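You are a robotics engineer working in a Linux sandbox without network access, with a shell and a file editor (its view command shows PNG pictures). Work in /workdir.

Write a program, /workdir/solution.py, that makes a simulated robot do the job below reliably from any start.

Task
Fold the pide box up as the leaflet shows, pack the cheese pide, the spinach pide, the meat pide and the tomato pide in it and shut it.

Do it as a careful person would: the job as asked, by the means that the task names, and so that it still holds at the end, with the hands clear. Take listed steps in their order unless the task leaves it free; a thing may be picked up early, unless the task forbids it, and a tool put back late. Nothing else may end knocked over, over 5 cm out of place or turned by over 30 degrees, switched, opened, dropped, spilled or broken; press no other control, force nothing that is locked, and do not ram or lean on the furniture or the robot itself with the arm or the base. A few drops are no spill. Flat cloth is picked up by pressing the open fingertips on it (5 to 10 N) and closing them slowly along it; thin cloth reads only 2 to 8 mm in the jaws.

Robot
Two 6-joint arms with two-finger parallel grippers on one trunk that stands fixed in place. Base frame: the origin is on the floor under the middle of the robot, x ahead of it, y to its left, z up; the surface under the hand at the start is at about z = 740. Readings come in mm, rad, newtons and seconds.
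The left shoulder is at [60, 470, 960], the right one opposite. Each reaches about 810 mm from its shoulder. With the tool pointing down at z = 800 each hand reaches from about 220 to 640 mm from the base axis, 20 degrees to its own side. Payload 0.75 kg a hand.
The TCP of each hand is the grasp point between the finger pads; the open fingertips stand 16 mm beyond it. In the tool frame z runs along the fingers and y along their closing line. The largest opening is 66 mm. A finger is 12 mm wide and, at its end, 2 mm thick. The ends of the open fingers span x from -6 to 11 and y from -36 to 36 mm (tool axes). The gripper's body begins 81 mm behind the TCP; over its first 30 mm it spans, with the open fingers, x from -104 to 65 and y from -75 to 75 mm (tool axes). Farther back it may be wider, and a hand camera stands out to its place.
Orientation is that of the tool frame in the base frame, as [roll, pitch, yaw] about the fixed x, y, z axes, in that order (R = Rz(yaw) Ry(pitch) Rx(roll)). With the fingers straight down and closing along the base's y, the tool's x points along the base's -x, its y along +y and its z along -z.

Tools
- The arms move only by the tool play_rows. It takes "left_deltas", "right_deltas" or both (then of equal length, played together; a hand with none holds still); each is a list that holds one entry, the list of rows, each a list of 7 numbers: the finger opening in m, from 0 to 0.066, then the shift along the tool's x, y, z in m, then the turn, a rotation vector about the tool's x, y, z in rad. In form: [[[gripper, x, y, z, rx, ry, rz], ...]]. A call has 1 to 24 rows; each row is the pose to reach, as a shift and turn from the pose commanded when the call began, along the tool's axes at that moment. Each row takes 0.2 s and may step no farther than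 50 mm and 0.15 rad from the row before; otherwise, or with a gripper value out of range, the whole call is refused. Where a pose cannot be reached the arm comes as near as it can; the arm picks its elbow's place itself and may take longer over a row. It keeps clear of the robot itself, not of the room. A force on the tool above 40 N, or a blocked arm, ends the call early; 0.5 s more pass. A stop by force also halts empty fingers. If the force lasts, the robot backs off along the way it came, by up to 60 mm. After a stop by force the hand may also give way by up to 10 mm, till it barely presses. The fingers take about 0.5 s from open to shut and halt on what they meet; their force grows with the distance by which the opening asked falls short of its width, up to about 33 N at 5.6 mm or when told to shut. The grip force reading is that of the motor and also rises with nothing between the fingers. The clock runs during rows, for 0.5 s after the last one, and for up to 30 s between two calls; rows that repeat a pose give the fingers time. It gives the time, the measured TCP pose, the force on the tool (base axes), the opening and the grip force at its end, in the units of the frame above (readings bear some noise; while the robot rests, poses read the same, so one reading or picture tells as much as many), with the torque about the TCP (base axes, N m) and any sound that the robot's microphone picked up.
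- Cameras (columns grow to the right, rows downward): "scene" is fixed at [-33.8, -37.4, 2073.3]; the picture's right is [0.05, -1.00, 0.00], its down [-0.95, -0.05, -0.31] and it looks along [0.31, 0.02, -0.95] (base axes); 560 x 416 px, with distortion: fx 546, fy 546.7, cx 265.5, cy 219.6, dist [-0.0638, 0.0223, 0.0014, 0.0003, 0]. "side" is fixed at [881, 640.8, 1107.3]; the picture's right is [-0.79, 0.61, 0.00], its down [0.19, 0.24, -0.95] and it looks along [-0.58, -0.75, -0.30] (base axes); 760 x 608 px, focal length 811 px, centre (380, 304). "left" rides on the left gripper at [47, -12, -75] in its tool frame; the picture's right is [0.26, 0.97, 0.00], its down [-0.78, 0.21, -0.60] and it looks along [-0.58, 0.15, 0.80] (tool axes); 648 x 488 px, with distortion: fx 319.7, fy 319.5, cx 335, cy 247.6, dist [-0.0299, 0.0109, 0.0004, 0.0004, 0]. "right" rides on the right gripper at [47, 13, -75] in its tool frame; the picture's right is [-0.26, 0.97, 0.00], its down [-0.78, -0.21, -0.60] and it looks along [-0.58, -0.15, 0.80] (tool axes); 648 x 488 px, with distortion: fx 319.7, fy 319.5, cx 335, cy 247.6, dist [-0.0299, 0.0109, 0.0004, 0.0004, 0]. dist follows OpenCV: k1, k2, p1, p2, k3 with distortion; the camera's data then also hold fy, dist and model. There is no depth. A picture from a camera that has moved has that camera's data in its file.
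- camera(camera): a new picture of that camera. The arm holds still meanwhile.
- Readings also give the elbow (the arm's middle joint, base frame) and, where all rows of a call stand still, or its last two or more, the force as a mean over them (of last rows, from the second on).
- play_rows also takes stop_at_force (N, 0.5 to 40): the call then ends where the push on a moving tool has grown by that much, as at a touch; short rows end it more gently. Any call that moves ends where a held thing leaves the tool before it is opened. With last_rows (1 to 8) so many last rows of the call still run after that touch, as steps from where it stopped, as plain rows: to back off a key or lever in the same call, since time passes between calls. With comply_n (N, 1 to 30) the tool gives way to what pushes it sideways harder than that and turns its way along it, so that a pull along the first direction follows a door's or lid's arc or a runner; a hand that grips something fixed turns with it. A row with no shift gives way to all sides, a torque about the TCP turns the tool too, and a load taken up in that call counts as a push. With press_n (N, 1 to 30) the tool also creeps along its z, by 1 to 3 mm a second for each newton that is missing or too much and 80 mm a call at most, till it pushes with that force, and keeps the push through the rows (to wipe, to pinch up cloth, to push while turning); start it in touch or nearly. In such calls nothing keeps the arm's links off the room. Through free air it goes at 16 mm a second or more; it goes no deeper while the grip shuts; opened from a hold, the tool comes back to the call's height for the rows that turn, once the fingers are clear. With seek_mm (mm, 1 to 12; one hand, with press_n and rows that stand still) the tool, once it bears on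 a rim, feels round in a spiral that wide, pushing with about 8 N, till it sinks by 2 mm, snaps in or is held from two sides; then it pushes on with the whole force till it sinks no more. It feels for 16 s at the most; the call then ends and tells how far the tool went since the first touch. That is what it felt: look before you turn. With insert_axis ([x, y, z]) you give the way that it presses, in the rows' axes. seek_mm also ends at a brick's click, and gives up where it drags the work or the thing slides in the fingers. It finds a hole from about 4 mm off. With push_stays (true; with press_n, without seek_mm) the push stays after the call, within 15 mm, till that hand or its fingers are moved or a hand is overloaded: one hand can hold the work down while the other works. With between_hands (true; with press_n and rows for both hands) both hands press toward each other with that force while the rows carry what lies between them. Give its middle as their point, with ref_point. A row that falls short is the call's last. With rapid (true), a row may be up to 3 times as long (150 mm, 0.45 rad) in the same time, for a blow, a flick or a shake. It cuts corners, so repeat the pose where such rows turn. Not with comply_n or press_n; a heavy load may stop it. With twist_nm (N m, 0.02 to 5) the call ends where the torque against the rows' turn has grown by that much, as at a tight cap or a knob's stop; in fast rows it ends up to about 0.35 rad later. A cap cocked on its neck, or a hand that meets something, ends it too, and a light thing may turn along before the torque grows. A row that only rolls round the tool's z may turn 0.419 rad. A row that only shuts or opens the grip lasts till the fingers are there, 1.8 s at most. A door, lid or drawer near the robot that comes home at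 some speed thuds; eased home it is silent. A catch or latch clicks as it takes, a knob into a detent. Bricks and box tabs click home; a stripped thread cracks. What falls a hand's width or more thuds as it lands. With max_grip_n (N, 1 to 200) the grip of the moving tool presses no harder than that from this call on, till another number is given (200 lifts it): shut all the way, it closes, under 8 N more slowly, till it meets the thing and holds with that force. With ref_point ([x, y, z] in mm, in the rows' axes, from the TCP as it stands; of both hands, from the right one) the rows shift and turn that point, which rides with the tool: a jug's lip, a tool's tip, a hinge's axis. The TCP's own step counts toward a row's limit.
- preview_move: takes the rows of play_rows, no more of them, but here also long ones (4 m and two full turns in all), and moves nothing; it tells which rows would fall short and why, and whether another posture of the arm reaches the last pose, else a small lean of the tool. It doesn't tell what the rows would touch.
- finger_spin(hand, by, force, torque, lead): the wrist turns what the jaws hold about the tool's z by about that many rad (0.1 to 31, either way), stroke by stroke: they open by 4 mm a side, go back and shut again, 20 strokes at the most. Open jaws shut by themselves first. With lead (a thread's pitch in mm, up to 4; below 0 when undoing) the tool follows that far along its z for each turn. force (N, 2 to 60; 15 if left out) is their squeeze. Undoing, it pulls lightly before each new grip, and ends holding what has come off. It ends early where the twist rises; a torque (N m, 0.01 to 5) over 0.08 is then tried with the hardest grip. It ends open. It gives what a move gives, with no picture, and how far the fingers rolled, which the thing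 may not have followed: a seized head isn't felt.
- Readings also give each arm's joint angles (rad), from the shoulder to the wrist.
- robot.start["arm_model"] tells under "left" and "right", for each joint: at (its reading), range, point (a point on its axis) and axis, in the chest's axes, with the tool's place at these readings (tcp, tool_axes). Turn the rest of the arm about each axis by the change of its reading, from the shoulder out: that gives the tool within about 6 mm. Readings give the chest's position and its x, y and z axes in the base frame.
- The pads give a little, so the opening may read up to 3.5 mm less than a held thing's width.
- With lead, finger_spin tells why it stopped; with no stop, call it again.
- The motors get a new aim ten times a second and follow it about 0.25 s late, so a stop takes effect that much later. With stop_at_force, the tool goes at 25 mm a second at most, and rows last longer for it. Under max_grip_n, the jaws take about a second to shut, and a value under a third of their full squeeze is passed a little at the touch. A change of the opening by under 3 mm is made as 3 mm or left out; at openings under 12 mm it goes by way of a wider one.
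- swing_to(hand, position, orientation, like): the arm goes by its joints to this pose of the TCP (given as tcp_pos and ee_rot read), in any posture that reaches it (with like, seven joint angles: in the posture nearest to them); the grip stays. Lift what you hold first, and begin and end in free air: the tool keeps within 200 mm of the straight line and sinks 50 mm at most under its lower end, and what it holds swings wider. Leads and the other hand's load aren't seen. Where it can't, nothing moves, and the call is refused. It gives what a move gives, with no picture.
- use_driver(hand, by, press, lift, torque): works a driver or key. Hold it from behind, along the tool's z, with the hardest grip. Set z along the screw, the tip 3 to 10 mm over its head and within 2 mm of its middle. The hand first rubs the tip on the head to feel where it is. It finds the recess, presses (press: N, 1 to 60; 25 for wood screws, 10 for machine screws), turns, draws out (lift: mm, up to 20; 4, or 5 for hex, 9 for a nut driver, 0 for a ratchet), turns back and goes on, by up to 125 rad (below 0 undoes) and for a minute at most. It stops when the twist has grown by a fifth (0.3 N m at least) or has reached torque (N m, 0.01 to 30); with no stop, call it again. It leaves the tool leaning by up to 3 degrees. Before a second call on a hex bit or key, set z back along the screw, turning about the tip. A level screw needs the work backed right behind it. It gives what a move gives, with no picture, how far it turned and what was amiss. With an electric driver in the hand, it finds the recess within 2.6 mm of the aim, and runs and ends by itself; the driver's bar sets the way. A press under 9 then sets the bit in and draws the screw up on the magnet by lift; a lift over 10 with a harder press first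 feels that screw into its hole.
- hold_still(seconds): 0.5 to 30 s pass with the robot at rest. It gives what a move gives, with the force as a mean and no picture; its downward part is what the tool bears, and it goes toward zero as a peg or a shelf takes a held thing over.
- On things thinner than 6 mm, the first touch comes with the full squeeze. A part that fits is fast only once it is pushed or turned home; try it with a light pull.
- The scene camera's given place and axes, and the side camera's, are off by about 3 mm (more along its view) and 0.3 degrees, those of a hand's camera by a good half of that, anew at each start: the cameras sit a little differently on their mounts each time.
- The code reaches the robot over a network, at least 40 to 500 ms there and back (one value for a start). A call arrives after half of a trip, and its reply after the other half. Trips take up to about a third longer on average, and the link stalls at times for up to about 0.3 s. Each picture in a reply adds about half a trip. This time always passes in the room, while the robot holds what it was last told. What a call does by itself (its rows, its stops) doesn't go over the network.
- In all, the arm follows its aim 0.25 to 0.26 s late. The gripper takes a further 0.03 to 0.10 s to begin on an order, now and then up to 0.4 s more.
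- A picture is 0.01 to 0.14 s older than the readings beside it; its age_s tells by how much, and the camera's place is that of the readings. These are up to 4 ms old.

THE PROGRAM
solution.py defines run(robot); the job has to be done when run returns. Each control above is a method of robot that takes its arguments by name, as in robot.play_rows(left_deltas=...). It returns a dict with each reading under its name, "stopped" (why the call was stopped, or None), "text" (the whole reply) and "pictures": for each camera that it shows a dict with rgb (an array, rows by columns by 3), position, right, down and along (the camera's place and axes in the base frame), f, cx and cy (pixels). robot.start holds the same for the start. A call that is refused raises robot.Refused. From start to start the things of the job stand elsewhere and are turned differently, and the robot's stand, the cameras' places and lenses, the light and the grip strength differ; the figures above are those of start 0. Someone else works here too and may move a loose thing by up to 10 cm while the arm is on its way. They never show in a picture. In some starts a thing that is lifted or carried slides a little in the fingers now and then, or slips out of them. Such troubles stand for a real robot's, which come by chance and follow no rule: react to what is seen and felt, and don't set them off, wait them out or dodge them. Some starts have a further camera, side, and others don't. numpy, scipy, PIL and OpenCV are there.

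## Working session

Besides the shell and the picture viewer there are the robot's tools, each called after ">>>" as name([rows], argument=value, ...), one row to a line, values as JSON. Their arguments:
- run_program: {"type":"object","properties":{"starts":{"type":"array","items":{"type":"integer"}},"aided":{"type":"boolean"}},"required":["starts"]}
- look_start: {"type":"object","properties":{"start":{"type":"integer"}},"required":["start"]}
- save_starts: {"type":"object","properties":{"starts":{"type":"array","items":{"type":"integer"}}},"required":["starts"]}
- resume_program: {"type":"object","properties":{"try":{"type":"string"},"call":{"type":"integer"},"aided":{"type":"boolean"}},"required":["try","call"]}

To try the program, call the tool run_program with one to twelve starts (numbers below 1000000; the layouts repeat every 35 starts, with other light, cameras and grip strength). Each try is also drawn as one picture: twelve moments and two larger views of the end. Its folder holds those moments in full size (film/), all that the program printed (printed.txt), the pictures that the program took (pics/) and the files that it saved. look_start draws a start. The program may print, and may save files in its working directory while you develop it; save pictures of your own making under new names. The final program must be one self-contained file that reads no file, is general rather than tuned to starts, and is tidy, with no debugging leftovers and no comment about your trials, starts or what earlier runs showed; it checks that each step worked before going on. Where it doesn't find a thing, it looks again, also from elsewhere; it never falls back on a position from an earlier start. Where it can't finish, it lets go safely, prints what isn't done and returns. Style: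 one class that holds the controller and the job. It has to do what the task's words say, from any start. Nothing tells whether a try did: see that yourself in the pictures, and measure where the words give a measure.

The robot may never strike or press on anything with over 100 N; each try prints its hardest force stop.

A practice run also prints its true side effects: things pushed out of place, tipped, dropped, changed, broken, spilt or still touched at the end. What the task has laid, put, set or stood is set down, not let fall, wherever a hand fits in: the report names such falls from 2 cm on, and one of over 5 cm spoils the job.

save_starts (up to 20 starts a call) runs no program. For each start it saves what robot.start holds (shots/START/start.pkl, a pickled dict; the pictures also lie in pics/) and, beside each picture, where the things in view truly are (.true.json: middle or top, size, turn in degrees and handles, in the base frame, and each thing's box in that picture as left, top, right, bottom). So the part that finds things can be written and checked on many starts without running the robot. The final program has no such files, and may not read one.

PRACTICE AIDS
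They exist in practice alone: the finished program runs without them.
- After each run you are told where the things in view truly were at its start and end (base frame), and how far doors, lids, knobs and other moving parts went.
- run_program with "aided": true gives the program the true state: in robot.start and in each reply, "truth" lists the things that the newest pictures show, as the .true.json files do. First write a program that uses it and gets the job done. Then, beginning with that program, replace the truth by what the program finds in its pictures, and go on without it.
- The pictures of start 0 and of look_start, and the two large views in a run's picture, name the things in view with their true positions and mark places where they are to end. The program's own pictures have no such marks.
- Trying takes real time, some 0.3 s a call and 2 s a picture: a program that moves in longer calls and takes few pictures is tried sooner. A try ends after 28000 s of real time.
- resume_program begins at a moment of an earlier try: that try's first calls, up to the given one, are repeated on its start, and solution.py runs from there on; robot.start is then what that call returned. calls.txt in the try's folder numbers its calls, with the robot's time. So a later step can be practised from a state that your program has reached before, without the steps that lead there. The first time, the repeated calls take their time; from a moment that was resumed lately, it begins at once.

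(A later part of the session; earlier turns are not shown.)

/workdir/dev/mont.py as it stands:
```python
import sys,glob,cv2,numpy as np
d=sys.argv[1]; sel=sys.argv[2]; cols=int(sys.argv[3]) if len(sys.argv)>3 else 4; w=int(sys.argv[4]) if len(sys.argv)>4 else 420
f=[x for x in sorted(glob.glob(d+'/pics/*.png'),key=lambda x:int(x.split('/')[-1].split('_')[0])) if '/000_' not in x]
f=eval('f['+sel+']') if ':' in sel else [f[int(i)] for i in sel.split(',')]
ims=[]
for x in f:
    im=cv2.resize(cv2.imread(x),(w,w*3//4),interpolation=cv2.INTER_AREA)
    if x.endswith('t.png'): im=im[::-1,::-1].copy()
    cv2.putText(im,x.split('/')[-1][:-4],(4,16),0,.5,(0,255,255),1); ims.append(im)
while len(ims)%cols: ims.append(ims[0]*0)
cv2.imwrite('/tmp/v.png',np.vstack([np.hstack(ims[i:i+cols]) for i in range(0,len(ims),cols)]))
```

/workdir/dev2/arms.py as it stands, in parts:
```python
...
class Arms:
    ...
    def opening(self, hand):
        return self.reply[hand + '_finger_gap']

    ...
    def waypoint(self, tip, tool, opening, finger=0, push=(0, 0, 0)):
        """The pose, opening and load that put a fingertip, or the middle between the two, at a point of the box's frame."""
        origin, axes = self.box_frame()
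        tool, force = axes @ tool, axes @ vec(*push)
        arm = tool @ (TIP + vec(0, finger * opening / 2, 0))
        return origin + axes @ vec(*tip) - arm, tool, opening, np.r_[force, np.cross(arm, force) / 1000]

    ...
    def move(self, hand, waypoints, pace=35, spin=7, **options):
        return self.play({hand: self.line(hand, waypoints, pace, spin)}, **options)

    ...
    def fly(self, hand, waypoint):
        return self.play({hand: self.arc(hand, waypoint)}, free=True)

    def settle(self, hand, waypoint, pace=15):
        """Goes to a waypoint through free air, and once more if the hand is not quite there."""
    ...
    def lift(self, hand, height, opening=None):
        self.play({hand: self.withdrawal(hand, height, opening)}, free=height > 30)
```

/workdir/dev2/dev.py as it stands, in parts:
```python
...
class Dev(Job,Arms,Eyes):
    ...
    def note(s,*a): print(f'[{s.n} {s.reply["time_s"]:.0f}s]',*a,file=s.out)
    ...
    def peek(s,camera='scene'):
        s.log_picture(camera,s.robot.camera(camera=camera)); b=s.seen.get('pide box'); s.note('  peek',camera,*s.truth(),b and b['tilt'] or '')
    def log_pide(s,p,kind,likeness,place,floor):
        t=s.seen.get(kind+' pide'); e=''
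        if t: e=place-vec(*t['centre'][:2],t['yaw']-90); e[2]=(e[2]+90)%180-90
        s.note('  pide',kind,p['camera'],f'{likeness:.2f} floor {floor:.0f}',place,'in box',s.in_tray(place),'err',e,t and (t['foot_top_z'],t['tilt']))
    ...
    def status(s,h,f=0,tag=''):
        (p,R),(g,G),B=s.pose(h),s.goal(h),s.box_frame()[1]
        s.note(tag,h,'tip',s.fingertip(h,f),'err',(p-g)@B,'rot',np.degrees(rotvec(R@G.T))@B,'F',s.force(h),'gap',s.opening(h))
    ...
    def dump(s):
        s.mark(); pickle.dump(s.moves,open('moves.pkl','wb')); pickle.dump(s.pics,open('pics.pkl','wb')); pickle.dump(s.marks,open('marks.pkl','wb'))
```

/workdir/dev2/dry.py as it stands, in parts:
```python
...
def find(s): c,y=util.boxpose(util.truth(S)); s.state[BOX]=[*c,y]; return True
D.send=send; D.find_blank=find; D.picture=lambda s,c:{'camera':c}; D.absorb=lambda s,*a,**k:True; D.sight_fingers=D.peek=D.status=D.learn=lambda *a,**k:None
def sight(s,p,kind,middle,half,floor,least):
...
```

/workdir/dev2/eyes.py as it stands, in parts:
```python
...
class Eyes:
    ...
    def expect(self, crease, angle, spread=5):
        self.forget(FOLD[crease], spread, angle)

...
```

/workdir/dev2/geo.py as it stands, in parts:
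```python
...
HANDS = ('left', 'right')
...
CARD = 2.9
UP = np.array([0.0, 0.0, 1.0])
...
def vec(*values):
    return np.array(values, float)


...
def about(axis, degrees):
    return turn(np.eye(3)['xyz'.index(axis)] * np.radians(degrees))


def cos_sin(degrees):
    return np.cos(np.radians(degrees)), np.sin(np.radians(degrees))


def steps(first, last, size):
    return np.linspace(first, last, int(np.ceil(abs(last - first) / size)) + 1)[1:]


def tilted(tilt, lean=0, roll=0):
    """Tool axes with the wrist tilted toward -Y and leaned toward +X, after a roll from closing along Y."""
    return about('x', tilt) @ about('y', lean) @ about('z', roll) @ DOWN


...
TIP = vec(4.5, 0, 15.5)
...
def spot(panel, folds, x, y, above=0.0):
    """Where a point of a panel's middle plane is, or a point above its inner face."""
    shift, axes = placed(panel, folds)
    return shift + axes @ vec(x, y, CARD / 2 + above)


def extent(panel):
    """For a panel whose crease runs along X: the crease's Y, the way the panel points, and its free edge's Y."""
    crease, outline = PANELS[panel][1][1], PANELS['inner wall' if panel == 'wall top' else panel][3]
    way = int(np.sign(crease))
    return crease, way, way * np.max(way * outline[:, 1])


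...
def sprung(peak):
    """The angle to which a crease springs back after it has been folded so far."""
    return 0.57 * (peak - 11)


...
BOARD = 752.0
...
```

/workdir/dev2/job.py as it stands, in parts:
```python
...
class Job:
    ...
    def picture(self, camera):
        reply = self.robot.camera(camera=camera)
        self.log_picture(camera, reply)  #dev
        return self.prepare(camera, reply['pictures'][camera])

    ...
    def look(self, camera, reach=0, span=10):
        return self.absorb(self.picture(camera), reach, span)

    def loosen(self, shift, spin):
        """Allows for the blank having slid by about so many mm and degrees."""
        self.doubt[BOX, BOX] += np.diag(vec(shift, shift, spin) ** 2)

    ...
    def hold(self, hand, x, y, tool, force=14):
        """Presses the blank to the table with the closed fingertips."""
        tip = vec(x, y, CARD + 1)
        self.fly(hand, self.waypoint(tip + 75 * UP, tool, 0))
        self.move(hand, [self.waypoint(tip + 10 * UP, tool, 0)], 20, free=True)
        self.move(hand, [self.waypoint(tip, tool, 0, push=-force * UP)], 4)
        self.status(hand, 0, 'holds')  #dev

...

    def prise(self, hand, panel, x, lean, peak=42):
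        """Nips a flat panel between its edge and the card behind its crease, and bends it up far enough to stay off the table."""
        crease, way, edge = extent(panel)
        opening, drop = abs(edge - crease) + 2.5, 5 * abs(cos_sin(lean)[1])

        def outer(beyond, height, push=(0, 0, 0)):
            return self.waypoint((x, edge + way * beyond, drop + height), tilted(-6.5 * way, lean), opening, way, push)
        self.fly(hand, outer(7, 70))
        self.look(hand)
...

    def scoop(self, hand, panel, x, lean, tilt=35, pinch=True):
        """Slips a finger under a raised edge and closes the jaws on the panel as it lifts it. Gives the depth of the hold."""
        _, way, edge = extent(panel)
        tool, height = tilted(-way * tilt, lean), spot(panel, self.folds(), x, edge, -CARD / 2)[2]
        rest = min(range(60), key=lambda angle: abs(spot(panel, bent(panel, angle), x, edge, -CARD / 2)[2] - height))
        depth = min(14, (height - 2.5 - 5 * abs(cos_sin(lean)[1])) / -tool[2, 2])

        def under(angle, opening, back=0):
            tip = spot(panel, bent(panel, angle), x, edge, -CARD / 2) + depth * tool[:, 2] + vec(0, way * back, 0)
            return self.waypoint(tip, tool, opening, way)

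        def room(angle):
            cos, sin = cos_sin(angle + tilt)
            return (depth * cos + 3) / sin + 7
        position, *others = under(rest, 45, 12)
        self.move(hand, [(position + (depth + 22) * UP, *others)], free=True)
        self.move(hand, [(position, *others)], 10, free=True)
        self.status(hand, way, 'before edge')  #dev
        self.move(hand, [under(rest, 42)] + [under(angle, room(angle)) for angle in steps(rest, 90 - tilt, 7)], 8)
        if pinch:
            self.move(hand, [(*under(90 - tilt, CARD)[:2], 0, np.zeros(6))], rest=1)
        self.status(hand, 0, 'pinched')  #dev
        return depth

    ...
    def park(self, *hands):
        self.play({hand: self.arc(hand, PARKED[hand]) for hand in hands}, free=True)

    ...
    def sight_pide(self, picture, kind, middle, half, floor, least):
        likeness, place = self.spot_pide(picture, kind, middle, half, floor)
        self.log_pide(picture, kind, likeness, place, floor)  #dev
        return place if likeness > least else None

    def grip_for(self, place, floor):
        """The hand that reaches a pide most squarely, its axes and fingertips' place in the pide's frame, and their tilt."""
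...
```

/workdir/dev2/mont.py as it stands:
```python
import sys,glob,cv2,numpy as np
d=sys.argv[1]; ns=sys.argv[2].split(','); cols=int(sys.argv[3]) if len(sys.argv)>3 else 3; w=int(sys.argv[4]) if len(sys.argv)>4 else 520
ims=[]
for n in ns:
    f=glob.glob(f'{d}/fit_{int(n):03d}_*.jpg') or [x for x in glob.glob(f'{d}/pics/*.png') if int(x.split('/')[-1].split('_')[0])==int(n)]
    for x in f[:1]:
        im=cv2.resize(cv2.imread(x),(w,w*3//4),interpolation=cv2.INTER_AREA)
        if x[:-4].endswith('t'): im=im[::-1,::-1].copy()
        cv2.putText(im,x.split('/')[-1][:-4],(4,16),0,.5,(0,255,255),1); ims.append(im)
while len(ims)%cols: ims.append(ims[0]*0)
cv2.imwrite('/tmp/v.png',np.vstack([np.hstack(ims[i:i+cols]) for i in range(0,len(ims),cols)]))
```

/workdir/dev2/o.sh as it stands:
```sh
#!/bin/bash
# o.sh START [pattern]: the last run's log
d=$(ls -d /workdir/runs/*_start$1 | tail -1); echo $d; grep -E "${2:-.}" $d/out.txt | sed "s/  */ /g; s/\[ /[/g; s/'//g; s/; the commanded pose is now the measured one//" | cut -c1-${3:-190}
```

```bash
cd /workdir/dev2; ./o.sh 10 . 190 | sed -n '/MARK folded near back ear/,/MARK raised lid/p' | sed -E 's/ rot \[[^]]*\]//; s/FW[0-9]+ WT[0-9]+ IW[0-9]+ //g; s/ns[0-9]+ nfe[0-9]+ //g; s/fs[0-9]+ ffe[0-9]+ //g'; echo; ./o.sh 24 . 190 | sed -n '/MARK folded near side/,/MARK seated/p' | sed -E 's/ rot \[[^]]*\]//'
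```

```text
[202 319s] MARK folded near back ear 202
[206 325s] see right ok 66/0 tip [13.6 -84.4 95.9] moved [-0.7 -1.7 -0.2] box [337.5 -14.8 0.7] err [-8.4 6.9 1.3] nbe87 fbe86 | true ns8
[209 329s] holds right tip [0.7 -2. 2.4] err [0.7 -1.9 -1.4] F [-1.9 -4.8 19.6] gap 0.0
[211 330s] see left ok 59/1 tip [-0.9 324.5 74.3] moved [-0.1 1.8 0.4] box [338. -16.4 0.6] err [-8. 5.3 1.2] nbe86 fbe85 | true ns89 nfe
[213 331s] see left ok 58/0 tip [-1.4 322.4 27.3] moved [-0.1 0.7 0.7] box [338.2 -17. 0.5] err [-7.9 4.6 1. ] nbe85 fbe84 | true ns89 nf
[214 332s] settle left [-0.4 -1.3 -0.8]
[215 333s] settle left [0.2 -2.3 -0.7]
[217 335s] on table left tip [-1.6 344. -0.6] err [-1.5 -0.3 -0.5] F [-0.3 2.2 7. ] gap 42.1
[218 336s] at edge left tip [-1. 336.7 -0.2] err [-0.7 0.6 -0.2] F [-5.6 10.2 8.6] gap 43.6
[219 338s] squeezed left tip [-0.3 294.2 2.2] err [0.7 -0.3 -0.5] F [4.8 -0.6 21.7] gap 42.1
[220 341s] peak left tip [0.3 295.7 2.5] err [1.3 0.6 -0.7] F [-0.9 4.3 18.5] gap 38.9
[223 346s] see left ok 59/0 tip [-3. 317.2 30.4] moved [-1.6 -0.7 0.2] box [338.5 -16.3 0.3] err [-7.5 5. 0.8] FLAP13 nbe85 fbe84 | true 
[223 346s] MARK prised flap 223
[225 349s] before edge left tip [2.6 344.8 3. ] err [2.5 -1.1 0.6] F [-0.3 -0.5 -1.3] gap 45.0
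[227 356s] pinched left tip [0.1 274.2 157.2] err [0.1 2.2 -1.4] F [0.4 2.1 -1.7] gap 10.4
[228 356s] peek left [346. -21.4 -0.5] BW24 FLAP23 fbe82 
[230 362s] lid up left tip [-0.5 44.7 241.7] err [-0.4 1.1 -0.2] F [-4.4 5.3 -3.4] gap 50.0
[231 362s] peek left [346. -21.2 -0.5] BW2 nbe84 fbe82 
[233 373s] peek left [346.2 -21.1 -0.4] BW2 nbe84 fbe82 
[237 382s] see left BAD 50/58 tip [0.5 293.7 236. ] moved [0.7 -0.7 1.1] box [338.6 -15.9 0.3] err [-7.7 5.2 0.8] BW28 LID12 FLAP13 nbe85 fbe84 | true FW
[238 382s] see scene BAD 227/109 box [340.2 -17.6 0.3] err [-6. 3.5 0.7] BW35 FLAP13 nbe81 fbe84 | true BW2 ns89 nbe84 fbe82
[238 382s] MARK raised lid 238

[98 198s] MARK folded near side 98
[101 204s] holds left tip [-11.8 70.1 5.2] err [-1.7 0. 1.4] F [-3.6 4.3 22.7] gap 0.0
[103 206s] see right ok 30/0 tip [27.1 -168.6 69.9] moved [0.1 0.2 0.1] box [345.6 -82.4 4. ] err [-6. -4.1 -0.7] ns88 nfe88 fs84 ffe84 | true ns86 nbe-9 fs85 ffe83 fbe-10
[105 208s] see right ok 26/0 tip [27.6 -167.9 28. ] moved [0. 0. 0.] box [345.6 -82.4 4. ] err [-6. -4. -0.6] ns88 nfe88 fs84 ffe84 | true ns86 nfe84 nbe-9 ffe83 fbe-10
[106 210s] settle right [-1.4 0.7 0.1]
[107 210s] settle right [1.9 1. 1.4]
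[109 213s] on table right tip [27.9 -193.4 0.3] err [-0.1 0.2 0.3] F [-0.2 0.2 6.3] gap 47.7
[110 214s] at edge right tip [27.6 -188.7 0.3] err [-0.1 -3.5 0.3] F [-4.1 -9.1 7.2] gap 48.7
[111 217s] squeezed right tip [27.2 -141.1 2.8] err [-0.4 0.2 -0.5] F [5.4 3.8 16. ] gap 46.4
[112 220s] peak right tip [23.1 -143.4 3.9] err [-4.2 -0.6 -1.8] F [-4.7 -2. 17.6] gap 39.6
[115 225s] see right ok 22/0 tip [27. -168.1 35.4] moved [-0.4 -0.9 -0. ] box [346.2 -81.6 3.9] err [-5.9 -2.3 -0.7] IW15 ns88 nfe88 fs84 ffe84 | true IW6 ns85 nfe84 nbe-9 ffe83 fbe-9
[115 225s] MARK prised front 115
[117 230s] before edge right tip [28.2 -191.7 4.3] err [0.2 -0.5 1.5] F [0.8 0.8 -1.5] gap 45.0
[119 235s] pinched right tip [26.4 -154.5 58.5] err [-1.5 -3. -2. ] F [-1.3 -1.2 0.1] gap 1.8
[120 238s] hemmed right tip [27.1 -109.7 45.9] err [-0.9 0.4 -4.2] F [1.7 -1.1 3.1] gap 1.9
[121 238s] peek right [352.3 -79.6 4.4] FW15 WT89 IW30 nfe84 nbe-9 fs86 ffe83 fbe-9 
[122 242s] raised right tip [26.8 -73.5 76.3] err [-1. -4.7 -3.5] F [-6.8 -11.2 0.8] gap 1.8
[123 242s] peek right [352.2 -79.7 4.3] FW73 WT52 IW13 nfe87 nbe-9 fs84 ffe87 fbe-9 
[125 245s] peek right [352.3 -79.7 4.4] FW36 WT45 IW12 ns84 nbe-9 fs84 ffe83 fbe-9 
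[125 245s] MARK raised front 125
[127 253s] wall up right tip [35.3 -90.1 39. ] err [-0.7 -0.8 2.2] F [-1.1 -3.6 -1.3] gap 66.0
[128 253s] peek right [352.5 -79.9 4.4] FW91 WT44 IW12 nfe94 nbe-9 fs83 ffe95 fbe-9 
[129 256s] hem 90 right tip [35.2 -49.6 58.8] err [-0.9 -1.6 0.7] F [-2.4 -5.7 4. ] gap 48.8
[130 256s] peek right [352.4 -79.7 4.4] FW91 WT59 IW22 nfe98 nbe-9 fs84 ffe98 fbe-9 
[131 258s] hem 120 right tip [36.6 -53. 43.9] err [0.6 -1.9 5.2] F [-6.4 -9.9 11.1] gap 40.8
[132 258s] peek right [352.7 -79.8 4.4] FW91 WT72 IW41 nfe95 nbe-9 fs87 ffe95 fbe-9 
[133 261s] !! stopped in row 4 (right hand): the held thing left the tool []
[135 264s] hem 140 right tip [37.8 -58.4 32.7] err [1.7 -0.2 4.9] F [-6.3 -7.4 6.3] gap 30.7
[136 264s] peek right [353. -77.7 5.1] FW90 WT94 IW37 nfe91 nbe-9 fs90 ffe91 fbe-9 
[137 266s] hem 160 right tip [39.7 -66.2 25.9] err [3.5 1.2 6.8] F [-4.5 -5.9 3.4] gap 19.5
[138 266s] peek right [353.9 -76.1 5.7] FW90 WT98 IW58 nfe90 nbe-9 fs90 ffe90 fbe-9 
[139 268s] hem 176 right tip [40.2 -66.5 25.6] err [3.9 5.4 11.3] F [-6.1 -6.4 8. ] gap 18.8
[140 268s] peek right [354. -76. 5.8] FW90 WT98 IW59 nfe90 nbe-9 fs90 ffe90 fbe-9 
[141 270s] squeezed right tip [40.4 -66.1 25.5] err [4.1 6.9 12.5] F [-4.8 -4.1 8.2] gap 19.2
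[142 270s] peek right [354. -75.7 5.8] FW90 WT97 IW60 nfe90 nbe-9 fs90 ffe90 fbe-9 
[143 275s] squeezed right tip [40.8 -65.8 25.4] err [4.5 7.1 12.4] F [-4.3 -4.5 6.7] gap 19.2
[144 275s] peek right [354.3 -75.2 5.9] FW90 WT96 IW61 nfe90 nbe-9 fs90 ffe90 fbe-9 
[145 279s] squeezed right tip [40.9 -65.7 25.5] err [4.6 7.3 12.4] F [-3.9 -3. 7.8] gap 19.1
[146 279s] peek right [354.3 -75. 6. ] FW90 WT94 IW63 nfe90 nbe-9 fs90 ffe90 fbe-9 
[147 283s] squeezed right tip [41.3 -65.4 25.8] err [5. 7.7 12.7] F [-3.4 -3. 7.9] gap 18.9
[148 283s] peek right [354.3 -74.9 6.1] FW90 WT93 IW65 nfe90 nbe-9 fs90 ffe90 fbe-9 
[149 287s] squeezed right tip [41.3 -65.5 25.8] err [5. 7.7 12.7] F [-2.7 -3.3 9.8] gap 18.7
[150 287s] peek right [354.3 -74.6 6. ] FW90 WT92 IW67 nfe90 nbe-9 fs90 ffe90 fbe-9 
[151 292s] squeezed right tip [41.5 -65.7 25.6] err [5.2 7.7 12.5] F [-2.7 -2.2 9.4] gap 18.4
[152 292s] peek right [354.4 -74.2 6. ] FW90 WT90 IW69 nfe90 nbe-9 fs90 ffe90 fbe-9 
[153 296s] squeezed right tip [41.6 -65.9 25.7] err [5.3 7.7 12.5] F [-2.9 -2.9 9. ] gap 18.1
[154 296s] peek right [354.4 -74.1 6.1] FW90 WT89 IW71 nfe90 nbe-9 fs90 ffe90 fbe-9 
[155 300s] squeezed right tip [41.6 -66. 25.7] err [5.3 7.7 12.5] F [-1.8 -2.8 9.1] gap 17.9
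[156 300s] peek right [354.5 -74.1 6.1] FW90 WT88 IW73 nfe90 nbe-9 fs90 ffe90 fbe-9 
[157 304s] MARK squeezed front 157
[159 308s] CHECK left hands 9 line [18, 285]
[160 310s] CHECK left hands 10 line [18, 286]
[161 312s] CHECK right hands 14 line [18, 288]
[162 314s] pulling right tip [46.9 -66.6 31.6] err [0.1 -0.9 -1.8] F [4.3 1.9 -4.5] gap 17.5
[162 314s] pressing left tip [-78.1 -91.2 55.2] err [1.9 -0.2 1.8] F [0.5 -2.1 28.9] gap 0.0
[163 314s] peek right [358.4 -73.7 7.1] FW89 WT88 IW74 ns89 nfe90 nbe-9 fs89 ffe90 2
[164 318s] pulling right tip [46.4 -67.6 30.6] err [-0.4 -2. -2.8] F [3.2 1.5 -4.1] gap 17.6
[164 318s] pressing left tip [-78.3 -91.5 55.3] err [1.6 -0.5 1.8] F [0.6 -1.8 29. ] gap 0.0
[165 318s] peek right [358.8 -74.3 6.9] FW89 WT89 IW73 ns89 nfe90 nbe-9 fs89 ffe90 1
[166 322s] pulling right tip [46.2 -67.9 30.4] err [-0.6 -2.4 -3. ] F [3.9 1.7 -3.3] gap 17.7
[166 322s] pressing left tip [-78.4 -91.8 54.8] err [1.6 -0.8 1.3] F [1.1 -2.5 29. ] gap 0.0
[167 322s] peek right [358.7 -74.8 6.6] FW89 WT90 IW72 ns89 nfe90 nbe-9 fs89 ffe90 1
[168 327s] pulling right tip [46.1 -68.6 29.8] err [-0.7 -3.1 -3.6] F [3.3 0.8 -3.1] gap 17.9
[168 327s] pressing left tip [-78.6 -92. 55. ] err [1.4 -1. 1.6] F [1.4 -3.5 28.5] gap 0.0
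[169 327s] peek right [358.6 -75.3 6.6] FW89 WT91 IW71 ns89 nfe90 nbe-9 fs89 ffe90 1
[170 331s] pulling right tip [46. -68.7 29.6] err [-0.8 -3.3 -3.8] F [2.9 0.4 -3.2] gap 18.0
[170 331s] pressing left tip [-78.8 -91.7 54. ] err [1.2 -0.7 0.6] F [2.1 -3.4 28.4] gap 0.0
[171 331s] peek right [358.5 -75.4 6.4] FW89 WT91 IW70 ns89 nfe90 nbe-9 fs89 ffe90 1
[172 335s] pulling right tip [45.7 -69. 29.5] err [-1. -3.5 -3.9] F [2.6 1. -2.5] gap 18.0
[172 335s] pressing left tip [-78.8 -92. 54.4] err [1.2 -1. 0.9] F [1.5 -3.8 29.6] gap 0.0
[173 335s] peek right [358.4 -75.6 6.4] FW89 WT92 IW69 ns89 nfe90 nbe-9 fs89 ffe90 1
[174 340s] pulling right tip [45.5 -69.2 29.2] err [-1.2 -3.8 -4.2] F [1.5 1.7 -3.4] gap 18.1
[174 340s] pressing left tip [-79. -92. 53.8] err [1. -1. 0.3] F [1.4 -4. 29.4] gap 0.0
[175 340s] peek right [358.4 -75.9 6.3] FW89 WT92 IW68 ns89 nfe90 nbe-9 fs89 ffe90 1
[179 355s] seated left tip [-79.1 -92.1 53.7] err [1. -1.1 0.2] F [1.4 -5.5 29. ] gap 0.0
[180 355s] peek right [358.9 -76.4 5.8] FW89 WT94 IW43 ns90 nfe90 nbe-9 fs90 ffe90 
[180 355s] CHECK left hands 8 line [18, 299]
[182 358s] see left BAD 17/28 tip [-81.5 -99.8 123.8] moved [-2.7 -4.8 -2.3] box [349.5 -77.4 3. ] err [-9.2 -4.9 -2.5] FW90 WT90 IW90 ns89 nfe90 fs89 ffe90 | true FW52 WT57 IW44 ns86 nfe84 
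[183 358s] see right BAD 0/42 tip [49.7 -75.6 108.6] moved [0. 0. 0.] box [346.2 -81.6 3.9] err [-12.6 -9.1 -1.6] FW90 WT90 IW90 ns90 nfe90 fs90 ffe90 | true FW52 WT57 IW44 ns86 nfe84 nbe-9 
[183 358s] MARK seated 183
```

```bash
cd /workdir/dev2; for s in 10 2 34 17; do echo == $s; ./o.sh $s . 190 | sed -n '/MARK prised front/,/MARK seated/p' | grep -E "peek|squeezed r|click" | sed -E 's/ rot \[[^]]*\]//; s/ (ns|nfe|nbe|fs|ffe|fbe)-?[0-9]+//g; s/peek right \[[^]]*\]//; s/squeezed right tip.*gap/g/; s/\[[0-9]+ ([0-9]+s)\]/\1/' | tr '\n' '|' | sed 's/  */ /g'; echo; done; ./o.sh 17 . 170 | sed -n '/MARK packed cheese/,$p' | sed -E 's/ rot \[[^]]*\]//'
```

```text
== 10
200s FW19 WT12 IW105 |203s FW78 WT4 IW56 |206s FW38 IW52 |212s FW91 IW52 |215s FW91 WT6 IW82 |219s FW91 WT8 IW108 |221s FW90 WT14 IW116 |222s FW90 WT25 IW118 |223s FW90 WT37 IW119 |225s g 14.0|225s FW90 WT46 IW124 |228s g 9.4|228s FW91 WT58 IW121 |237s FW90 WT63 IW116 2|240s FW90 WT66 IW114 2|244s FW90 WT69 IW111 1|248s FW90 WT74 IW106 1|251s FW90 WT76 IW104 1|255s FW90 WT78 IW102 1|258s !! None [heard: click, click]|258s FW90 WT79 IW101 1|269s FW90 WT80 IW99 |
== 2
212s FW17 WT12 IW106 |215s FW72 WT4 IW62 |219s FW35 IW54 |225s FW90 IW54 |228s FW91 WT6 IW83 |230s FW91 WT11 IW106 |232s FW90 WT16 IW113 |234s FW89 WT28 IW116 |235s FW90 WT44 IW124 |237s g 9.1|237s FW91 WT58 IW121 |246s FW90 WT65 IW115 |250s FW90 WT71 IW109 |254s FW90 WT76 IW105 |258s !! None [heard: click, click]|258s FW90 WT79 IW101 |268s FW90 WT81 IW98 |
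== 34
214s FW18 WT12 IW105 |217s FW77 WT4 IW57 |220s FW37 IW53 |227s FW90 IW53 |230s FW91 WT6 IW83 |232s FW91 WT10 IW100 |234s FW90 WT13 IW107 |236s FW90 WT19 IW113 |238s FW90 WT29 IW118 |240s g 18.2|240s FW90 WT38 IW124 |243s g 11.3|243s FW91 WT53 IW123 |247s g 9.5|247s FW91 WT59 IW120 |256s FW90 WT64 IW116 |259s FW90 WT67 IW113 |263s FW90 WT72 IW108 |267s FW90 WT76 IW104 |271s FW90 WT80 IW101 |274s !! None [heard: click, click]|274s FW90 WT80 IW101 |285s FW90 WT80 IW99 |
== 17
239s FW19 WT16 IW101 |243s FW76 WT8 IW56 |246s FW37 WT6 IW52 |253s FW91 WT6 IW52 |256s FW91 WT10 IW77 |259s FW91 WT14 IW106 |262s FW89 WT20 IW114 |264s FW90 WT33 IW118 |265s FW90 WT47 IW124 |267s g 9.1|267s FW91 WT57 IW122 |277s FW90 WT65 IW115 |281s FW90 WT74 IW107 |285s FW90 WT79 IW101 |289s !! None [heard: click, click]|289s FW90 WT80 IW100 |300s FW90 WT81 IW98 |
[293 563s] MARK packed cheese 293
[294 567s] lost command right [12.9 17.3 -12.7 -1.6 -5.4 12. ]
[295 567s] see scene ok 482/8 box [344.3 -16.6 1.1] err [-1.2 23. 0.8] FW89 WT87 IW90 BW36 LID2 FLAP63 ns90 nfe89 nbe80 nw85 fs91 ffe89 fbe86 fw83 | true FW90 WT78 IW100 
[295 567s] pide spinach scene 0.83 floor 752 [576. 30. -1.] in box [232.6 42. -2.1] err [1. 12. 2.] ([752.0, 773.0], 0)
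[295 567s] grip left 35.2 15.600000000000001 10.200000000000001 563.4659044847604
[296 571s] lost command left [0.7 -11.9 19.5 -2.2 -4.4 2.4]
[297 571s] pide spinach left 0.68 floor 740 [582. 24. 0.] in box [238.5 35.9 -1.1] err [7. 6. 3.] ([752.0, 773.0], 0)
[297 571s] pide spinach left 0.63 floor 752 [575. 35. -1.] in box [231.7 47.1 -2.1] err [0. 17. 2.] ([752.0, 773.0], 0)
[298 572s] lost command left [3.8 9.3 -12.5 -7.7 8.8 10.7]
[299 572s] pide spinach left 0.55 floor 740 [585. 23. 2.] in box [241.5 34.9 0.9] err [10. 5. 5.] ([752.0, 773.0], 0)
[299 572s] pide spinach left 0.51 floor 752 [575. 36. -1.] in box [231.7 48.1 -2.1] err [0. 18. 2.] ([752.0, 773.0], 0)
[301 574s] pide spinach left 0.50 floor 752 [574. 35. 0.] in box [230.7 47.1 -1.1] err [-1. 17. 3.] ([752.0, 773.0], 0)
[302 576s] settle left [1.1 -0.4 -1.2]
[303 577s] settle left [0.1 0.2 0. ]
[304 578s] at pide left tip [232.1 47.4 20.3] err [0.3 -0.7 -1.4] F [-4.2 4.5 0.7] gap 58.1
[305 580s] has pide left tip [231.9 47.4 20.6] err [0.2 -0.7 -1.1] F [2.2 -1.1 -0.6] gap 42.6
[305 580s] 5.2
[306 583s] !! stopped in row 7 (left hand): the held thing left the tool []
[306 583s] lifted left tip [224.5 61.2 87.5] err [0. 0. 0.] F [0.8 -1.4 0.2] gap 15.2
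[307 583s] peek left [345.2 -25.2 0.4] WT78 IW100 BW38 fs89 ffe90 fbe85 fw83 
[307 583s] {name: spinach pide, centre: [535.0, 44.0, 758.0], size: [124.0, 42.0, 21.0], yaw: -89.0, tilt: 48, foot_top_z: [734.0, 782.0]}
[308 586s] over tray left tip [-2.9 1.6 105.8] err [6.7 -2.2 11.8] F [2.1 -5.2 -0.4] gap 0.0
[309 586s] true cheese [74.8 -3.3 14. ] yaw -1 tilt 0 box [345.2 -25.2 0.4]
[311 590s] set down left tip [-2.2 -0.9 26. ] err [7.4 -4.7 12.4] F [0.7 -1.8 -0.8] gap 0.0
[312 590s] true cheese [74.8 -3.3 14. ] yaw -1 tilt 0 box [345.2 -25.2 0.4]
[314 594s] see left ok 145/1 tip [-41.8 36.3 127.7] moved [-2.2 -0.8 -0.4] box [344.6 -16.9 1.2] err [-0.5 8.4 0.8] FW89 WT87 IW90 BW38 FLAP64 ns90 nfe89 nbe79 nw85 fs91 
[314 594s] pide spinach left 0.16 floor 743 [283.6 -84.9 11. ] in box [-62.4 -66.7 9.8] err [-251.4 -128.9 10. ] ([734.0, 782.0], 48)
[315 594s] true cheese [74.9 -3.2 14. ] yaw -1 tilt 0 box [345.1 -25.3 0.4]
[315 594s] MARK end 315
```

```bash
cd /workdir/dev2; cp job.py job_v1.py; python3 - <<'E'
s=open('job.py').read()
a=s.index("    def prise(")
b=s.index("    def scoop(")
s=s[:a]+'''    def prise(self, hand, panel, x, lean, peak=42, behind=3, low=0.3):
        """Nips a flat panel between its edge and the card behind its crease, and bends it up far enough to stay off the table."""
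        crease, way, edge = extent(panel)
        heel, rest = vec(x, crease - behind * way, CARD), sprung(peak)

        def nip(angle, spare, height=0):
            chord = spot(panel, {panel: angle}, x, edge, low - CARD / 2) - heel
            tool = tilted(way * np.degrees(np.arctan2(chord[2], way * chord[1])), lean)
            span = min(66, np.linalg.norm(chord) + max(spare, 0))
            position, tool, _, load = self.waypoint(heel + (5 * abs(cos_sin(lean)[1]) + height) * UP, tool, span, -way,
                                                    -20 * UP * (height == 0))
            return position, tool, span + min(spare, 0), load
        self.fly(hand, nip(0, 30, 70))
        self.look(hand)
        self.move(hand, [nip(0, 4, 25)], 20, free=True)
        self.look(hand)
        self.settle(hand, nip(0, 4, 7))
        self.move(hand, [nip(0, 4, 0.5), nip(0, 4)], 4)
        self.status(hand, -way, 'heel'); self.probe(hand)  #dev
        self.move(hand, [nip(0, 0), nip(0, -7)], rest=2, max_grip_n=14)
        self.status(hand, -way, 'nipped'); self.probe(hand)  #dev
        self.move(hand, [nip(angle, -7) for angle in steps(0, peak, 4)])
        self.status(hand, -way, 'peak'); self.peek(hand)  #dev
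        self.move(hand, [nip(angle, -7) for angle in steps(peak, rest + 3, 5)] + [nip(rest, spare) for spare in (-1, 4)], max_grip_n=200)
        self.lift(hand, 25, 66)
        self.loosen(4, 2)
        self.expect(panel, rest)

'''+s[b:]
open('job.py','w').write(s)
s=open('dev.py').read()
s=s.replace("    def log_pide(","""    def probe(s,camera):
        keep=copy.deepcopy((s.state,s.doubt,s.seen_from)); s.loosen(3,1); s.look(camera); s.state,s.doubt,s.seen_from=keep
    def log_pide(""")
open('dev.py','w').write(s)
E
sed -i 's/D.sight_fingers=D.peek=/D.sight_fingers=D.probe=D.peek=/' dry.py
cat > ../solution.py <<'E'
import sys; sys.path.insert(0,'/workdir/dev2')
from dev import *
def run(robot):
    a=Dev(robot,resume=('059_start29','shoved far side'))
    try:
        a.hold('left', -52, 28, tilted(-32))
        a.prise('right','far front ear',131,-8); a.peek()
        a.prise('right','inner wall',28,0,48); a.peek()
        a.lift('left',70,66); a.lift('right',50); a.hold('right', 0, 0, tilted(18))
        a.prise('left','flap',0,0,42,5); a.peek()
    finally: a.dump()
E
python3 dry.py 29
```

```text
[51 87s]    CHECK right hands 4 line [119]
[52 88s]    CHECK right hands 8 line [120]
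[53 90s]    CHECK right hands 10 line [121]
time 108.49999999999999 calls 62
```

>>> resume_program(try="059_start29", call=30, aided=true)

```text
start 29: the program ran to its end; ended at 117 s after 54 calls; force stops 0; side effects: pide box is still touched; picture: runs/060_start29/film.png
truly, at the start (base frame, mm): pide box middle [402.0, -2.0, 741.0], turned 18.0 degrees; cheese pide middle [594.0, 255.0, 763.0], turned -82.0 degrees; pide box inside top [401.0, 0.0, 743.0], turned 18.0 degrees; spinach pide middle [608.0, 102.0, 762.0], turned -87.0 degrees; meat pide middle [621.0, -52.0, 762.0], turned -83.0 degrees; tomato pide middle [635.0, -205.0, 763.0], turned -88.0 degrees; pide box inner wall middle [452.0, -159.0, 741.0], turned to -0.0 degrees (shut 90.0, open 0.0); pide box wall top middle [444.0, -134.0, 741.0], turned to -0.0 degrees (shut 90.0, open 0.0); pide box front wall middle [435.0, -108.0, 741.0], turned to -0.0 degrees (shut 90.0, open 0.0); pide box left front ear middle [307.0, -150.0, 741.0], turned to -0.0 degrees (shut 90.0, open 0.0); pide box right front ear middle [565.0, -68.0, 741.0], turned to -0.0 degrees (shut 90.0, open 0.0); pide box left side middle [273.0, -43.0, 741.0], turned to 0.0 degrees (shut 90.0, open 0.0); pide box lid middle [336.0, 204.0, 741.0], turned to 0.0 degrees (shut 90.0, open 0.0); pide box back wall middle [368.0, 104.0, 741.0], turned to -0.0 degrees (shut 90.0, open 0.0); pide box left lid wing middle [216.0, 169.0, 741.0], turned to 0.0 degrees (shut 90.0, open 0.0); pide box left back ear middle [239.0, 62.0, 741.0], turned to 0.0 degrees (shut 90.0, open 0.0)
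truly, at the end (base frame, mm): pide box middle [309.0, -95.0, 741.0], turned 3.0 degrees; cheese pide middle [594.0, 255.0, 763.0], turned -82.0 degrees; pide box inside top [309.0, -93.0, 743.0], turned 3.0 degrees; spinach pide middle [608.0, 102.0, 762.0], turned -87.0 degrees; meat pide middle [621.0, -52.0, 762.0], turned -83.0 degrees; tomato pide middle [635.0, -205.0, 763.0], turned -88.0 degrees; pide box lid flap middle [290.0, 221.0, 747.0], turned to 16.9 degrees (shut 90.0, open 0.0); pide box front wall middle [316.0, -205.0, 742.0], turned to 0.2 degrees (shut 90.0, open 0.0); pide box lid middle [296.0, 121.0, 742.0], turned to -0.1 degrees (shut 90.0, open 0.0); pide box back wall middle [302.0, 16.0, 741.0], turned to 0.1 degrees (shut 90.0, open 0.0); pide box wall top middle [317.0, -233.0, 742.0], turned to -0.6 degrees (shut 90.0, open 0.0); pide box right side middle [444.0, -86.0, 741.0], turned to 0.0 degrees (shut 90.0, open 0.0); pide box left side middle [174.0, -103.0, 742.0], turned to 0.1 degrees (shut 90.0, open 0.0); pide box inner wall middle [319.0, -258.0, 748.0], turned to 15.8 degrees (shut 90.0, open 0.0); pide box right lid wing middle [421.0, 132.0, 742.0], turned to 0.2 degrees (shut 90.0, open 0.0); pide box left lid wing middle [170.0, 117.0, 742.0], turned to 0.4 degrees (shut 90.0, open 0.0)
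truly, parts that move: pide box inner wall turns from 90 (shut) to 0 (open) degrees: -0 at the start, -0 to 39 on the way, 15.8 at the end; pide box wall top turns from 90 (shut) to 0 (open) degrees: -0 at the start, -0.6 to 6.7 on the way, -0.6 at the end; pide box front wall turns from 90 (shut) to 0 (open) degrees: -0 at the start, -0.2 to 0.2 on the way, 0.2 at the end; pide box left front ear turns from 90 (shut) to 0 (open) degrees: -0 at the start, -0 to 0.2 on the way, 0.1 at the end; pide box right front ear turns from 90 (shut) to 0 (open) degrees: -0 at the start, -0 to 39.3 on the way, 13.8 at the end; pide box left side turns from 90 (shut) to 0 (open) degrees: 0 at the start, 0 to 0.1 on the way, 0.1 at the end; pide box lid turns from 90 (shut) to 0 (open) degrees: 0 at the start, -0.1 to 0.1 on the way, -0.1 at the end; pide box back wall turns from 90 (shut) to 0 (open) degrees: -0 at the start, -0.1 to 0.1 on the way, 0.1 at the end
```

```bash
cd /workdir/dev2; ./o.sh 29 . 200
```

```text
/workdir/runs/060_start29
[33 50s] holds left tip [-51.9 30.1 1.7] err [0.2 2. -2.2] rot [0.2 0. -0.7] F [-0.1 -0.7 10.8] gap 0.0
[35 51s] see right ok 71/0 tip [129.9 -108.9 72.1] moved [-0.2 3.3 -0.9] box [312. -93.6 4.1] err [3.7 1.7 0.1] | true 
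[37 53s] see right ok 47/0 tip [131. -113.3 26.5] moved [0. 0.2 0.1] box [312. -93.7 4.1] err [3.7 1.6 0.1] | true 
[38 55s] settle right [0.4 -0.7 -1.4]
[39 56s] settle right [0.4 0.3 -1. ]
[40 58s] heel right tip [130.5 -81.1 3.1] err [0.1 -0.5 -0.3] rot [-0.2 -0.3 1.1] F [0.9 1.6 23.8] gap 65.2
[41 58s] see right ok 40/1 tip [131.9 -113.7 1.7] moved [0. -0.1 -0.3] box [311.4 -94.3 4.4] err [3. 1. 0.4] | true 
[42 60s] nipped right tip [130.7 -85.8 2.8] err [0.3 -4.1 -0.6] rot [-0.3 -0. 1.1] F [0.6 -1.4 24.8] gap 59.8
[43 60s] see right ok 35/1 tip [132.2 -113.9 1.7] moved [0.3 1.7 -0.1] box [312.1 -95. 3.9] err [3.3 0.8 0.5] | true 
[44 64s] peak right tip [130.6 -85.1 3.9] err [-0.1 -3.6 -0.9] rot [0.3 0.7 -0.1] F [-2.6 -7.1 20.8] gap 57.2
[45 64s] peek right [308.8 -95.8 3.5] ffe39 
[48 69s] peek scene [308.8 -95.8 3.4] ffe14 
[50 71s] see right ok 66/0 tip [27.2 -172.2 70.7] moved [-0.1 -0.2 0.8] box [314.8 -92.5 3.5] err [6. 3.3 0. ] ffe15 | true ffe14
[52 72s] see right ok 58/0 tip [27.8 -163.7 24.1] moved [-0.2 0.4 0.1] box [315.3 -92.7 3.5] err [6.5 3.1 0.1] ffe15 | true ffe14
[53 74s] settle right [1.8 1.3 1.9]
[54 75s] settle right [1.1 1.3 1. ]
[56 78s] heel right tip [27.9 -137.8 3.9] err [-0.1 0.5 1. ] rot [0.1 -0.3 0.3] F [4.3 1.7 24.6] gap 52.6
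[57 78s] see right ok 54/0 tip [27.9 -163.8 2.5] moved [-0.2 0.4 0.1] box [315.8 -92.9 3.4] err [7. 2.9 -0. ] ffe15 | true ffe14
[58 80s] nipped right tip [27.5 -141.7 3.6] err [-0.5 -1.5 0.8] rot [0. -0.1 0. ] F [4.6 -2. 19.5] gap 45.0
[59 80s] see right ok 47/0 tip [27.8 -163.8 2.4] moved [0. 0.5 0.2] box [315.7 -93. 3.4] err [6.9 2.9 -0. ] ffe15 | true ffe14
[60 84s] peak right tip [26.9 -140.6 4.8] err [-1. -1.4 0.7] rot [0.5 0.3 -0.3] F [-2.7 -5.3 21.6] gap 43.6
[61 84s] peek right [308.8 -95.9 3.4] WT7 IW39 ffe14 
[64 89s] peek scene [308.8 -95.9 3.4] IW16 ffe14 
[66 93s] CHECK right hands 7 line [119]
[67 95s] lost command right [0.2 -8. -0.2 -14. 14.1 11.3]
[67 95s] CHECK right hands 11 line [120]
[68 96s] CHECK right hands 13 line [121]
[69 98s] holds right tip [-0.2 -0.6 2.9] err [-0.1 -0.6 -1. ] rot [-0. 0.1 0.2] F [-2.6 -6.3 16.6] gap 0.0
[70 100s] lost command left [9.1 13.9 -20.1 -6.7 5.9 12.3]
[71 100s] see left ok 64/0 tip [9.8 324.4 69.8] moved [4.4 -0. -0.8] box [312.3 -91.8 3.9] err [3.6 3. 0.5] IW21 ffe15 | true IW16 ffe14
[72 102s] lost command left [-3.4 -10.7 17.2 0.6 -12. -3.8]
[73 102s] see left ok 62/0 tip [-3.1 318.4 26.3] moved [-0.3 -0.3 0.1] box [312.1 -91.5 3.8] err [3.5 3.4 0.5] IW21 ffe15 | true IW16 ffe14
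[74 104s] settle left [-5.9 3.8 -3.1]
[75 104s] settle left [-0.1 0.1 0.3]
[76 106s] heel left tip [-0.7 293.7 1.6] err [-0.5 0.6 -1.2] rot [0.1 -0. -0.5] F [2.5 -1. 21.5] gap 48.2
[77 106s] see left ok 60/0 tip [-1. 317.4 0.6] moved [-0.6 -0.2 0.4] box [312.5 -91.3 3.8] err [3.9 3.7 0.4] IW21 ffe15 | true IW16
[78 108s] nipped left tip [-0.9 296.1 1.1] err [-0.8 1.2 -1.6] rot [0.3 0.1 -0.3] F [3.4 0.4 17.6] gap 40.7
[79 108s] see left ok 54/0 tip [-1.4 315.8 0.7] moved [-0.8 -0.3 0.4] box [312.6 -91.3 3.8] err [3.8 3.7 0.3] IW21 ffe15 | true IW16
[80 112s] peak left tip [-1.1 296.1 2.3] err [-1. 1.6 -1.7] rot [0.2 0.2 0. ] F [-1.4 5.5 19.4] gap 38.9
[81 112s] peek left [308.8 -94.9 3.4] IW16 FLAP40 
[84 116s] peek scene [309. -95. 3.4] IW16 FLAP17 
[84 116s] MARK end 84
```

```bash
cd /workdir/dev2; python3 mont.py /workdir/runs/060_start29 37,41,43,59 2 648
```

```text
(no output)
```

View /tmp/v.png

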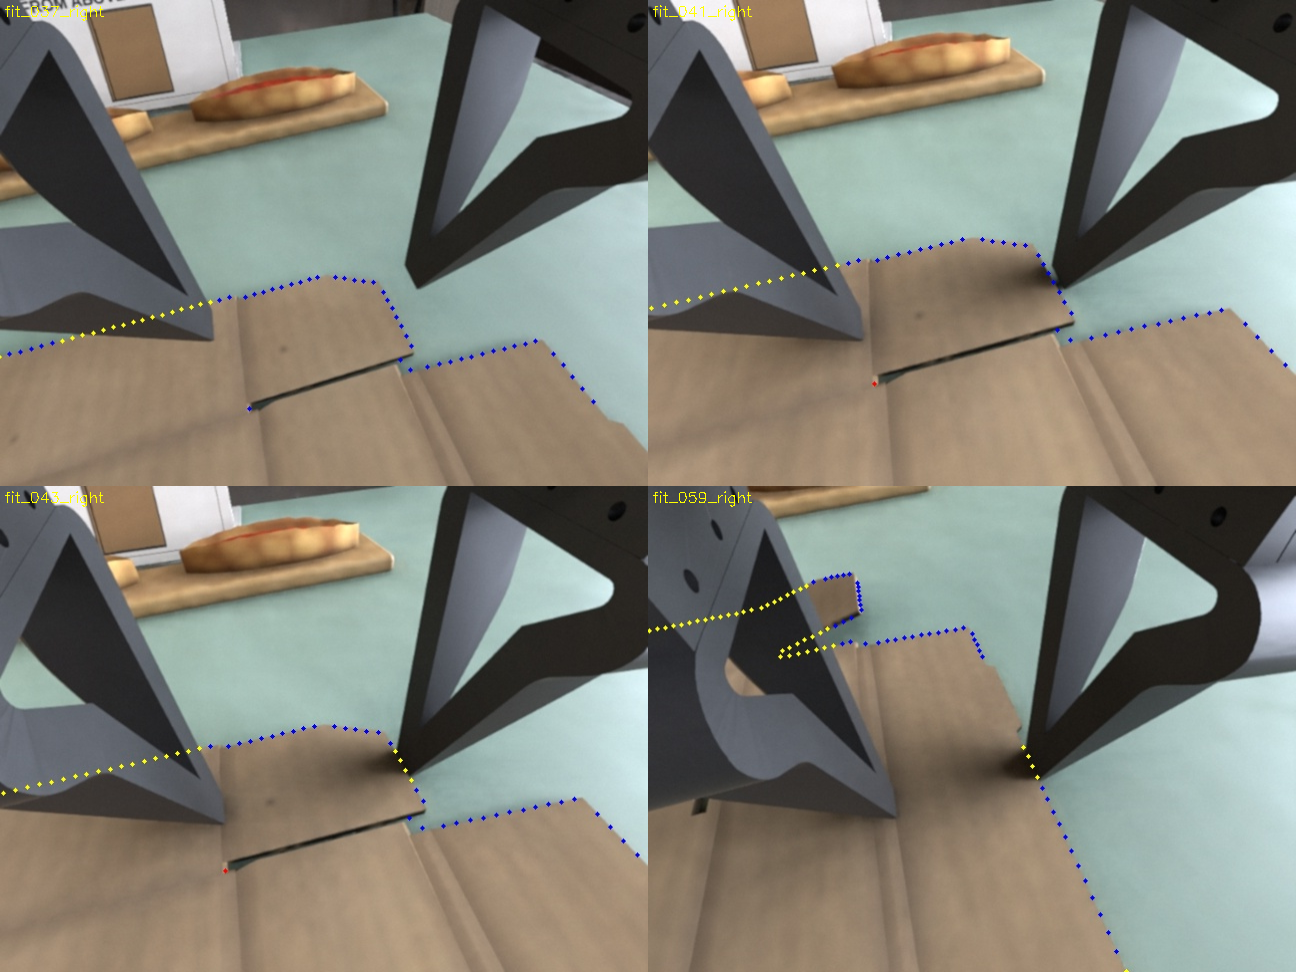

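```bash
cd /workdir/dev2; cat > ../solution.py <<'E'
import sys; sys.path.insert(0,'/workdir/dev2')
from dev import *
def run(robot):
    a=Dev(robot,resume=('059_start17','packed cheese'))
    try:
        a.park(*HANDS); kind='spinach'; floor=BOARD
        scene=a.picture('scene'); place=a.sight_pide(scene, kind, (500, 0), (260, 480), BOARD, 0.3)
        hand, tool, tip, tilt = a.grip_for(place, floor)
        def over(back, opening, aside=0, height=0):
            axes = about('z', place[2])
            return vec(*place[:2], floor + height) + axes @ (tip - tool @ (TIP + vec(-aside, 0, back))), axes @ tool, opening, np.zeros(6)
        a.fly(hand, over(110, 66, 20, 30))
        for back, half in ((70, (110, 110)), (25, (15, 15))):
            place = a.sight_pide(a.picture(hand), kind, place, half, floor, 0.28)
            a.move(hand, [over(back, 66, back / 4)], free=True)
        a.settle(hand, over(6, 66)); a.move(hand, [over(0, 58)], 5); a.peek(hand)
        a.move(hand, [over(0, 0)], rest=3, max_grip_n=4.5)
        for h in (0,0,0,8,16,26,36,46,56,66,76,76):
            a.move(hand,[over(0,0,0,h)],12,carrying=True); a.peek(hand); t=a.seen.get('spinach pide')
            a.note(h,a.opening(hand),a.reply[hand+'_grasp_force'],t and (t['centre'],t['yaw'],t['tilt']))
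    finally: a.dump()
E
```

```text
(no output)
```

>>> resume_program(try="059_start17", call=293, aided=true)

```text
start 17: the program ran to its end; ended at 597 s after 37 calls; force stops 0; side effects: pide is still touched; picture: runs/061_start17/film.png
truly, at the start (base frame, mm): pide box middle [343.0, -158.0, 741.0], turned -12.0 degrees; cheese pide middle [576.0, 172.0, 763.0], turned -88.0 degrees; pide box inside top [343.0, -156.0, 743.0], turned -12.0 degrees; spinach pide middle [574.0, 18.0, 762.0], turned -93.0 degrees; meat pide middle [573.0, -136.0, 762.0], turned -89.0 degrees; tomato pide middle [572.0, -290.0, 763.0], turned -94.0 degrees; mosaic lamp shade middle [420.0, 650.0, 799.0], turned -90.0 degrees; brass shade ring middle [350.0, 770.0, 747.0], turned -90.0 degrees; pide box front wall middle [320.0, -266.0, 741.0], turned to -0.0 degrees (shut 90.0, open 0.0); pide box wall top middle [314.0, -293.0, 741.0], turned to -0.0 degrees (shut 90.0, open 0.0); pide box right side middle [475.0, -186.0, 741.0], turned to 0.0 degrees (shut 90.0, open 0.0); pide box inner wall middle [308.0, -319.0, 741.0], turned to -0.0 degrees (shut 90.0, open 0.0); pide box right front ear middle [452.0, -296.0, 741.0], turned to -0.0 degrees (shut 90.0, open 0.0); pide box back wall middle [366.0, -50.0, 741.0], turned to -0.0 degrees (shut 90.0, open 0.0); pide box left side middle [210.0, -130.0, 741.0], turned to 0.0 degrees (shut 90.0, open 0.0); pide box left front ear middle [187.0, -240.0, 741.0], turned to -0.0 degrees (shut 90.0, open 0.0)
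truly, at the end (base frame, mm): pide box middle [345.0, -25.0, 741.0], turned 0.0 degrees; cheese pide middle [420.0, -28.0, 754.0], turned -91.0 degrees; pide box inside top [345.0, -23.0, 743.0], turned 0.0 degrees; spinach pide middle [573.0, 16.0, 838.0], turned -92.0 degrees; meat pide middle [573.0, -136.0, 762.0], turned -89.0 degrees; tomato pide middle [572.0, -290.0, 763.0], turned -94.0 degrees; pide board middle [574.0, -59.0, 746.0], turned -91.0 degrees; pide box right side middle [457.0, -24.0, 766.0], turned to 89.2 degrees (shut 90.0, open 0.0); leaflet middle [727.0, -40.0, 873.0], turned -88.0 degrees; pide box right back ear middle [430.0, 61.0, 766.0], turned to 84.9 degrees (shut 90.0, open 0.0); pide box right lid wing middle [453.0, 155.0, 838.0], turned to 82.9 degrees (shut 90.0, open 0.0); pide box right front ear middle [428.0, -108.0, 766.0], turned to 89.6 degrees (shut 90.0, open 0.0); pide box back wall middle [344.0, 80.0, 757.0], turned to 38.5 degrees (shut 90.0, open 0.0); pide box lid middle [344.0, 163.0, 822.0], turned to -0.5 degrees (shut 90.0, open 0.0); pide box wall top middle [346.0, -109.0, 790.0], turned to 78.5 degrees (shut 90.0, open 0.0); pide box inner wall middle [346.0, -105.0, 767.0], turned to 100.4 degrees (shut 90.0, open 0.0)
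truly, parts that move: pide box front wall turns from 90 (shut) to 0 (open) degrees: -0 at the start, -0.1 to 90.6 on the way, 89.5 at the end; pide box wall top turns from 90 (shut) to 0 (open) degrees: -0 at the start, -1.2 to 81.1 on the way, 78.5 at the end; pide box right side turns from 90 (shut) to 0 (open) degrees: 0 at the start, 0 to 143.5 on the way, 89.2 at the end; pide box inner wall turns from 90 (shut) to 0 (open) degrees: -0 at the start, -0 to 124.3 on the way, 100.4 at the end; pide box right front ear turns from 90 (shut) to 0 (open) degrees: -0 at the start, -22.2 to 154.9 on the way, 89.6 at the end; pide box back wall turns from 90 (shut) to 0 (open) degrees: -0 at the start, -0.5 to 89.4 on the way, 38.5 at the end; pide box left side turns from 90 (shut) to 0 (open) degrees: 0 at the start, 0 to 143.7 on the way, 89 at the end; pide box left front ear turns from 90 (shut) to 0 (open) degrees: -0 at the start, -22.1 to 156.6 on the way, 89.6 at the end
```

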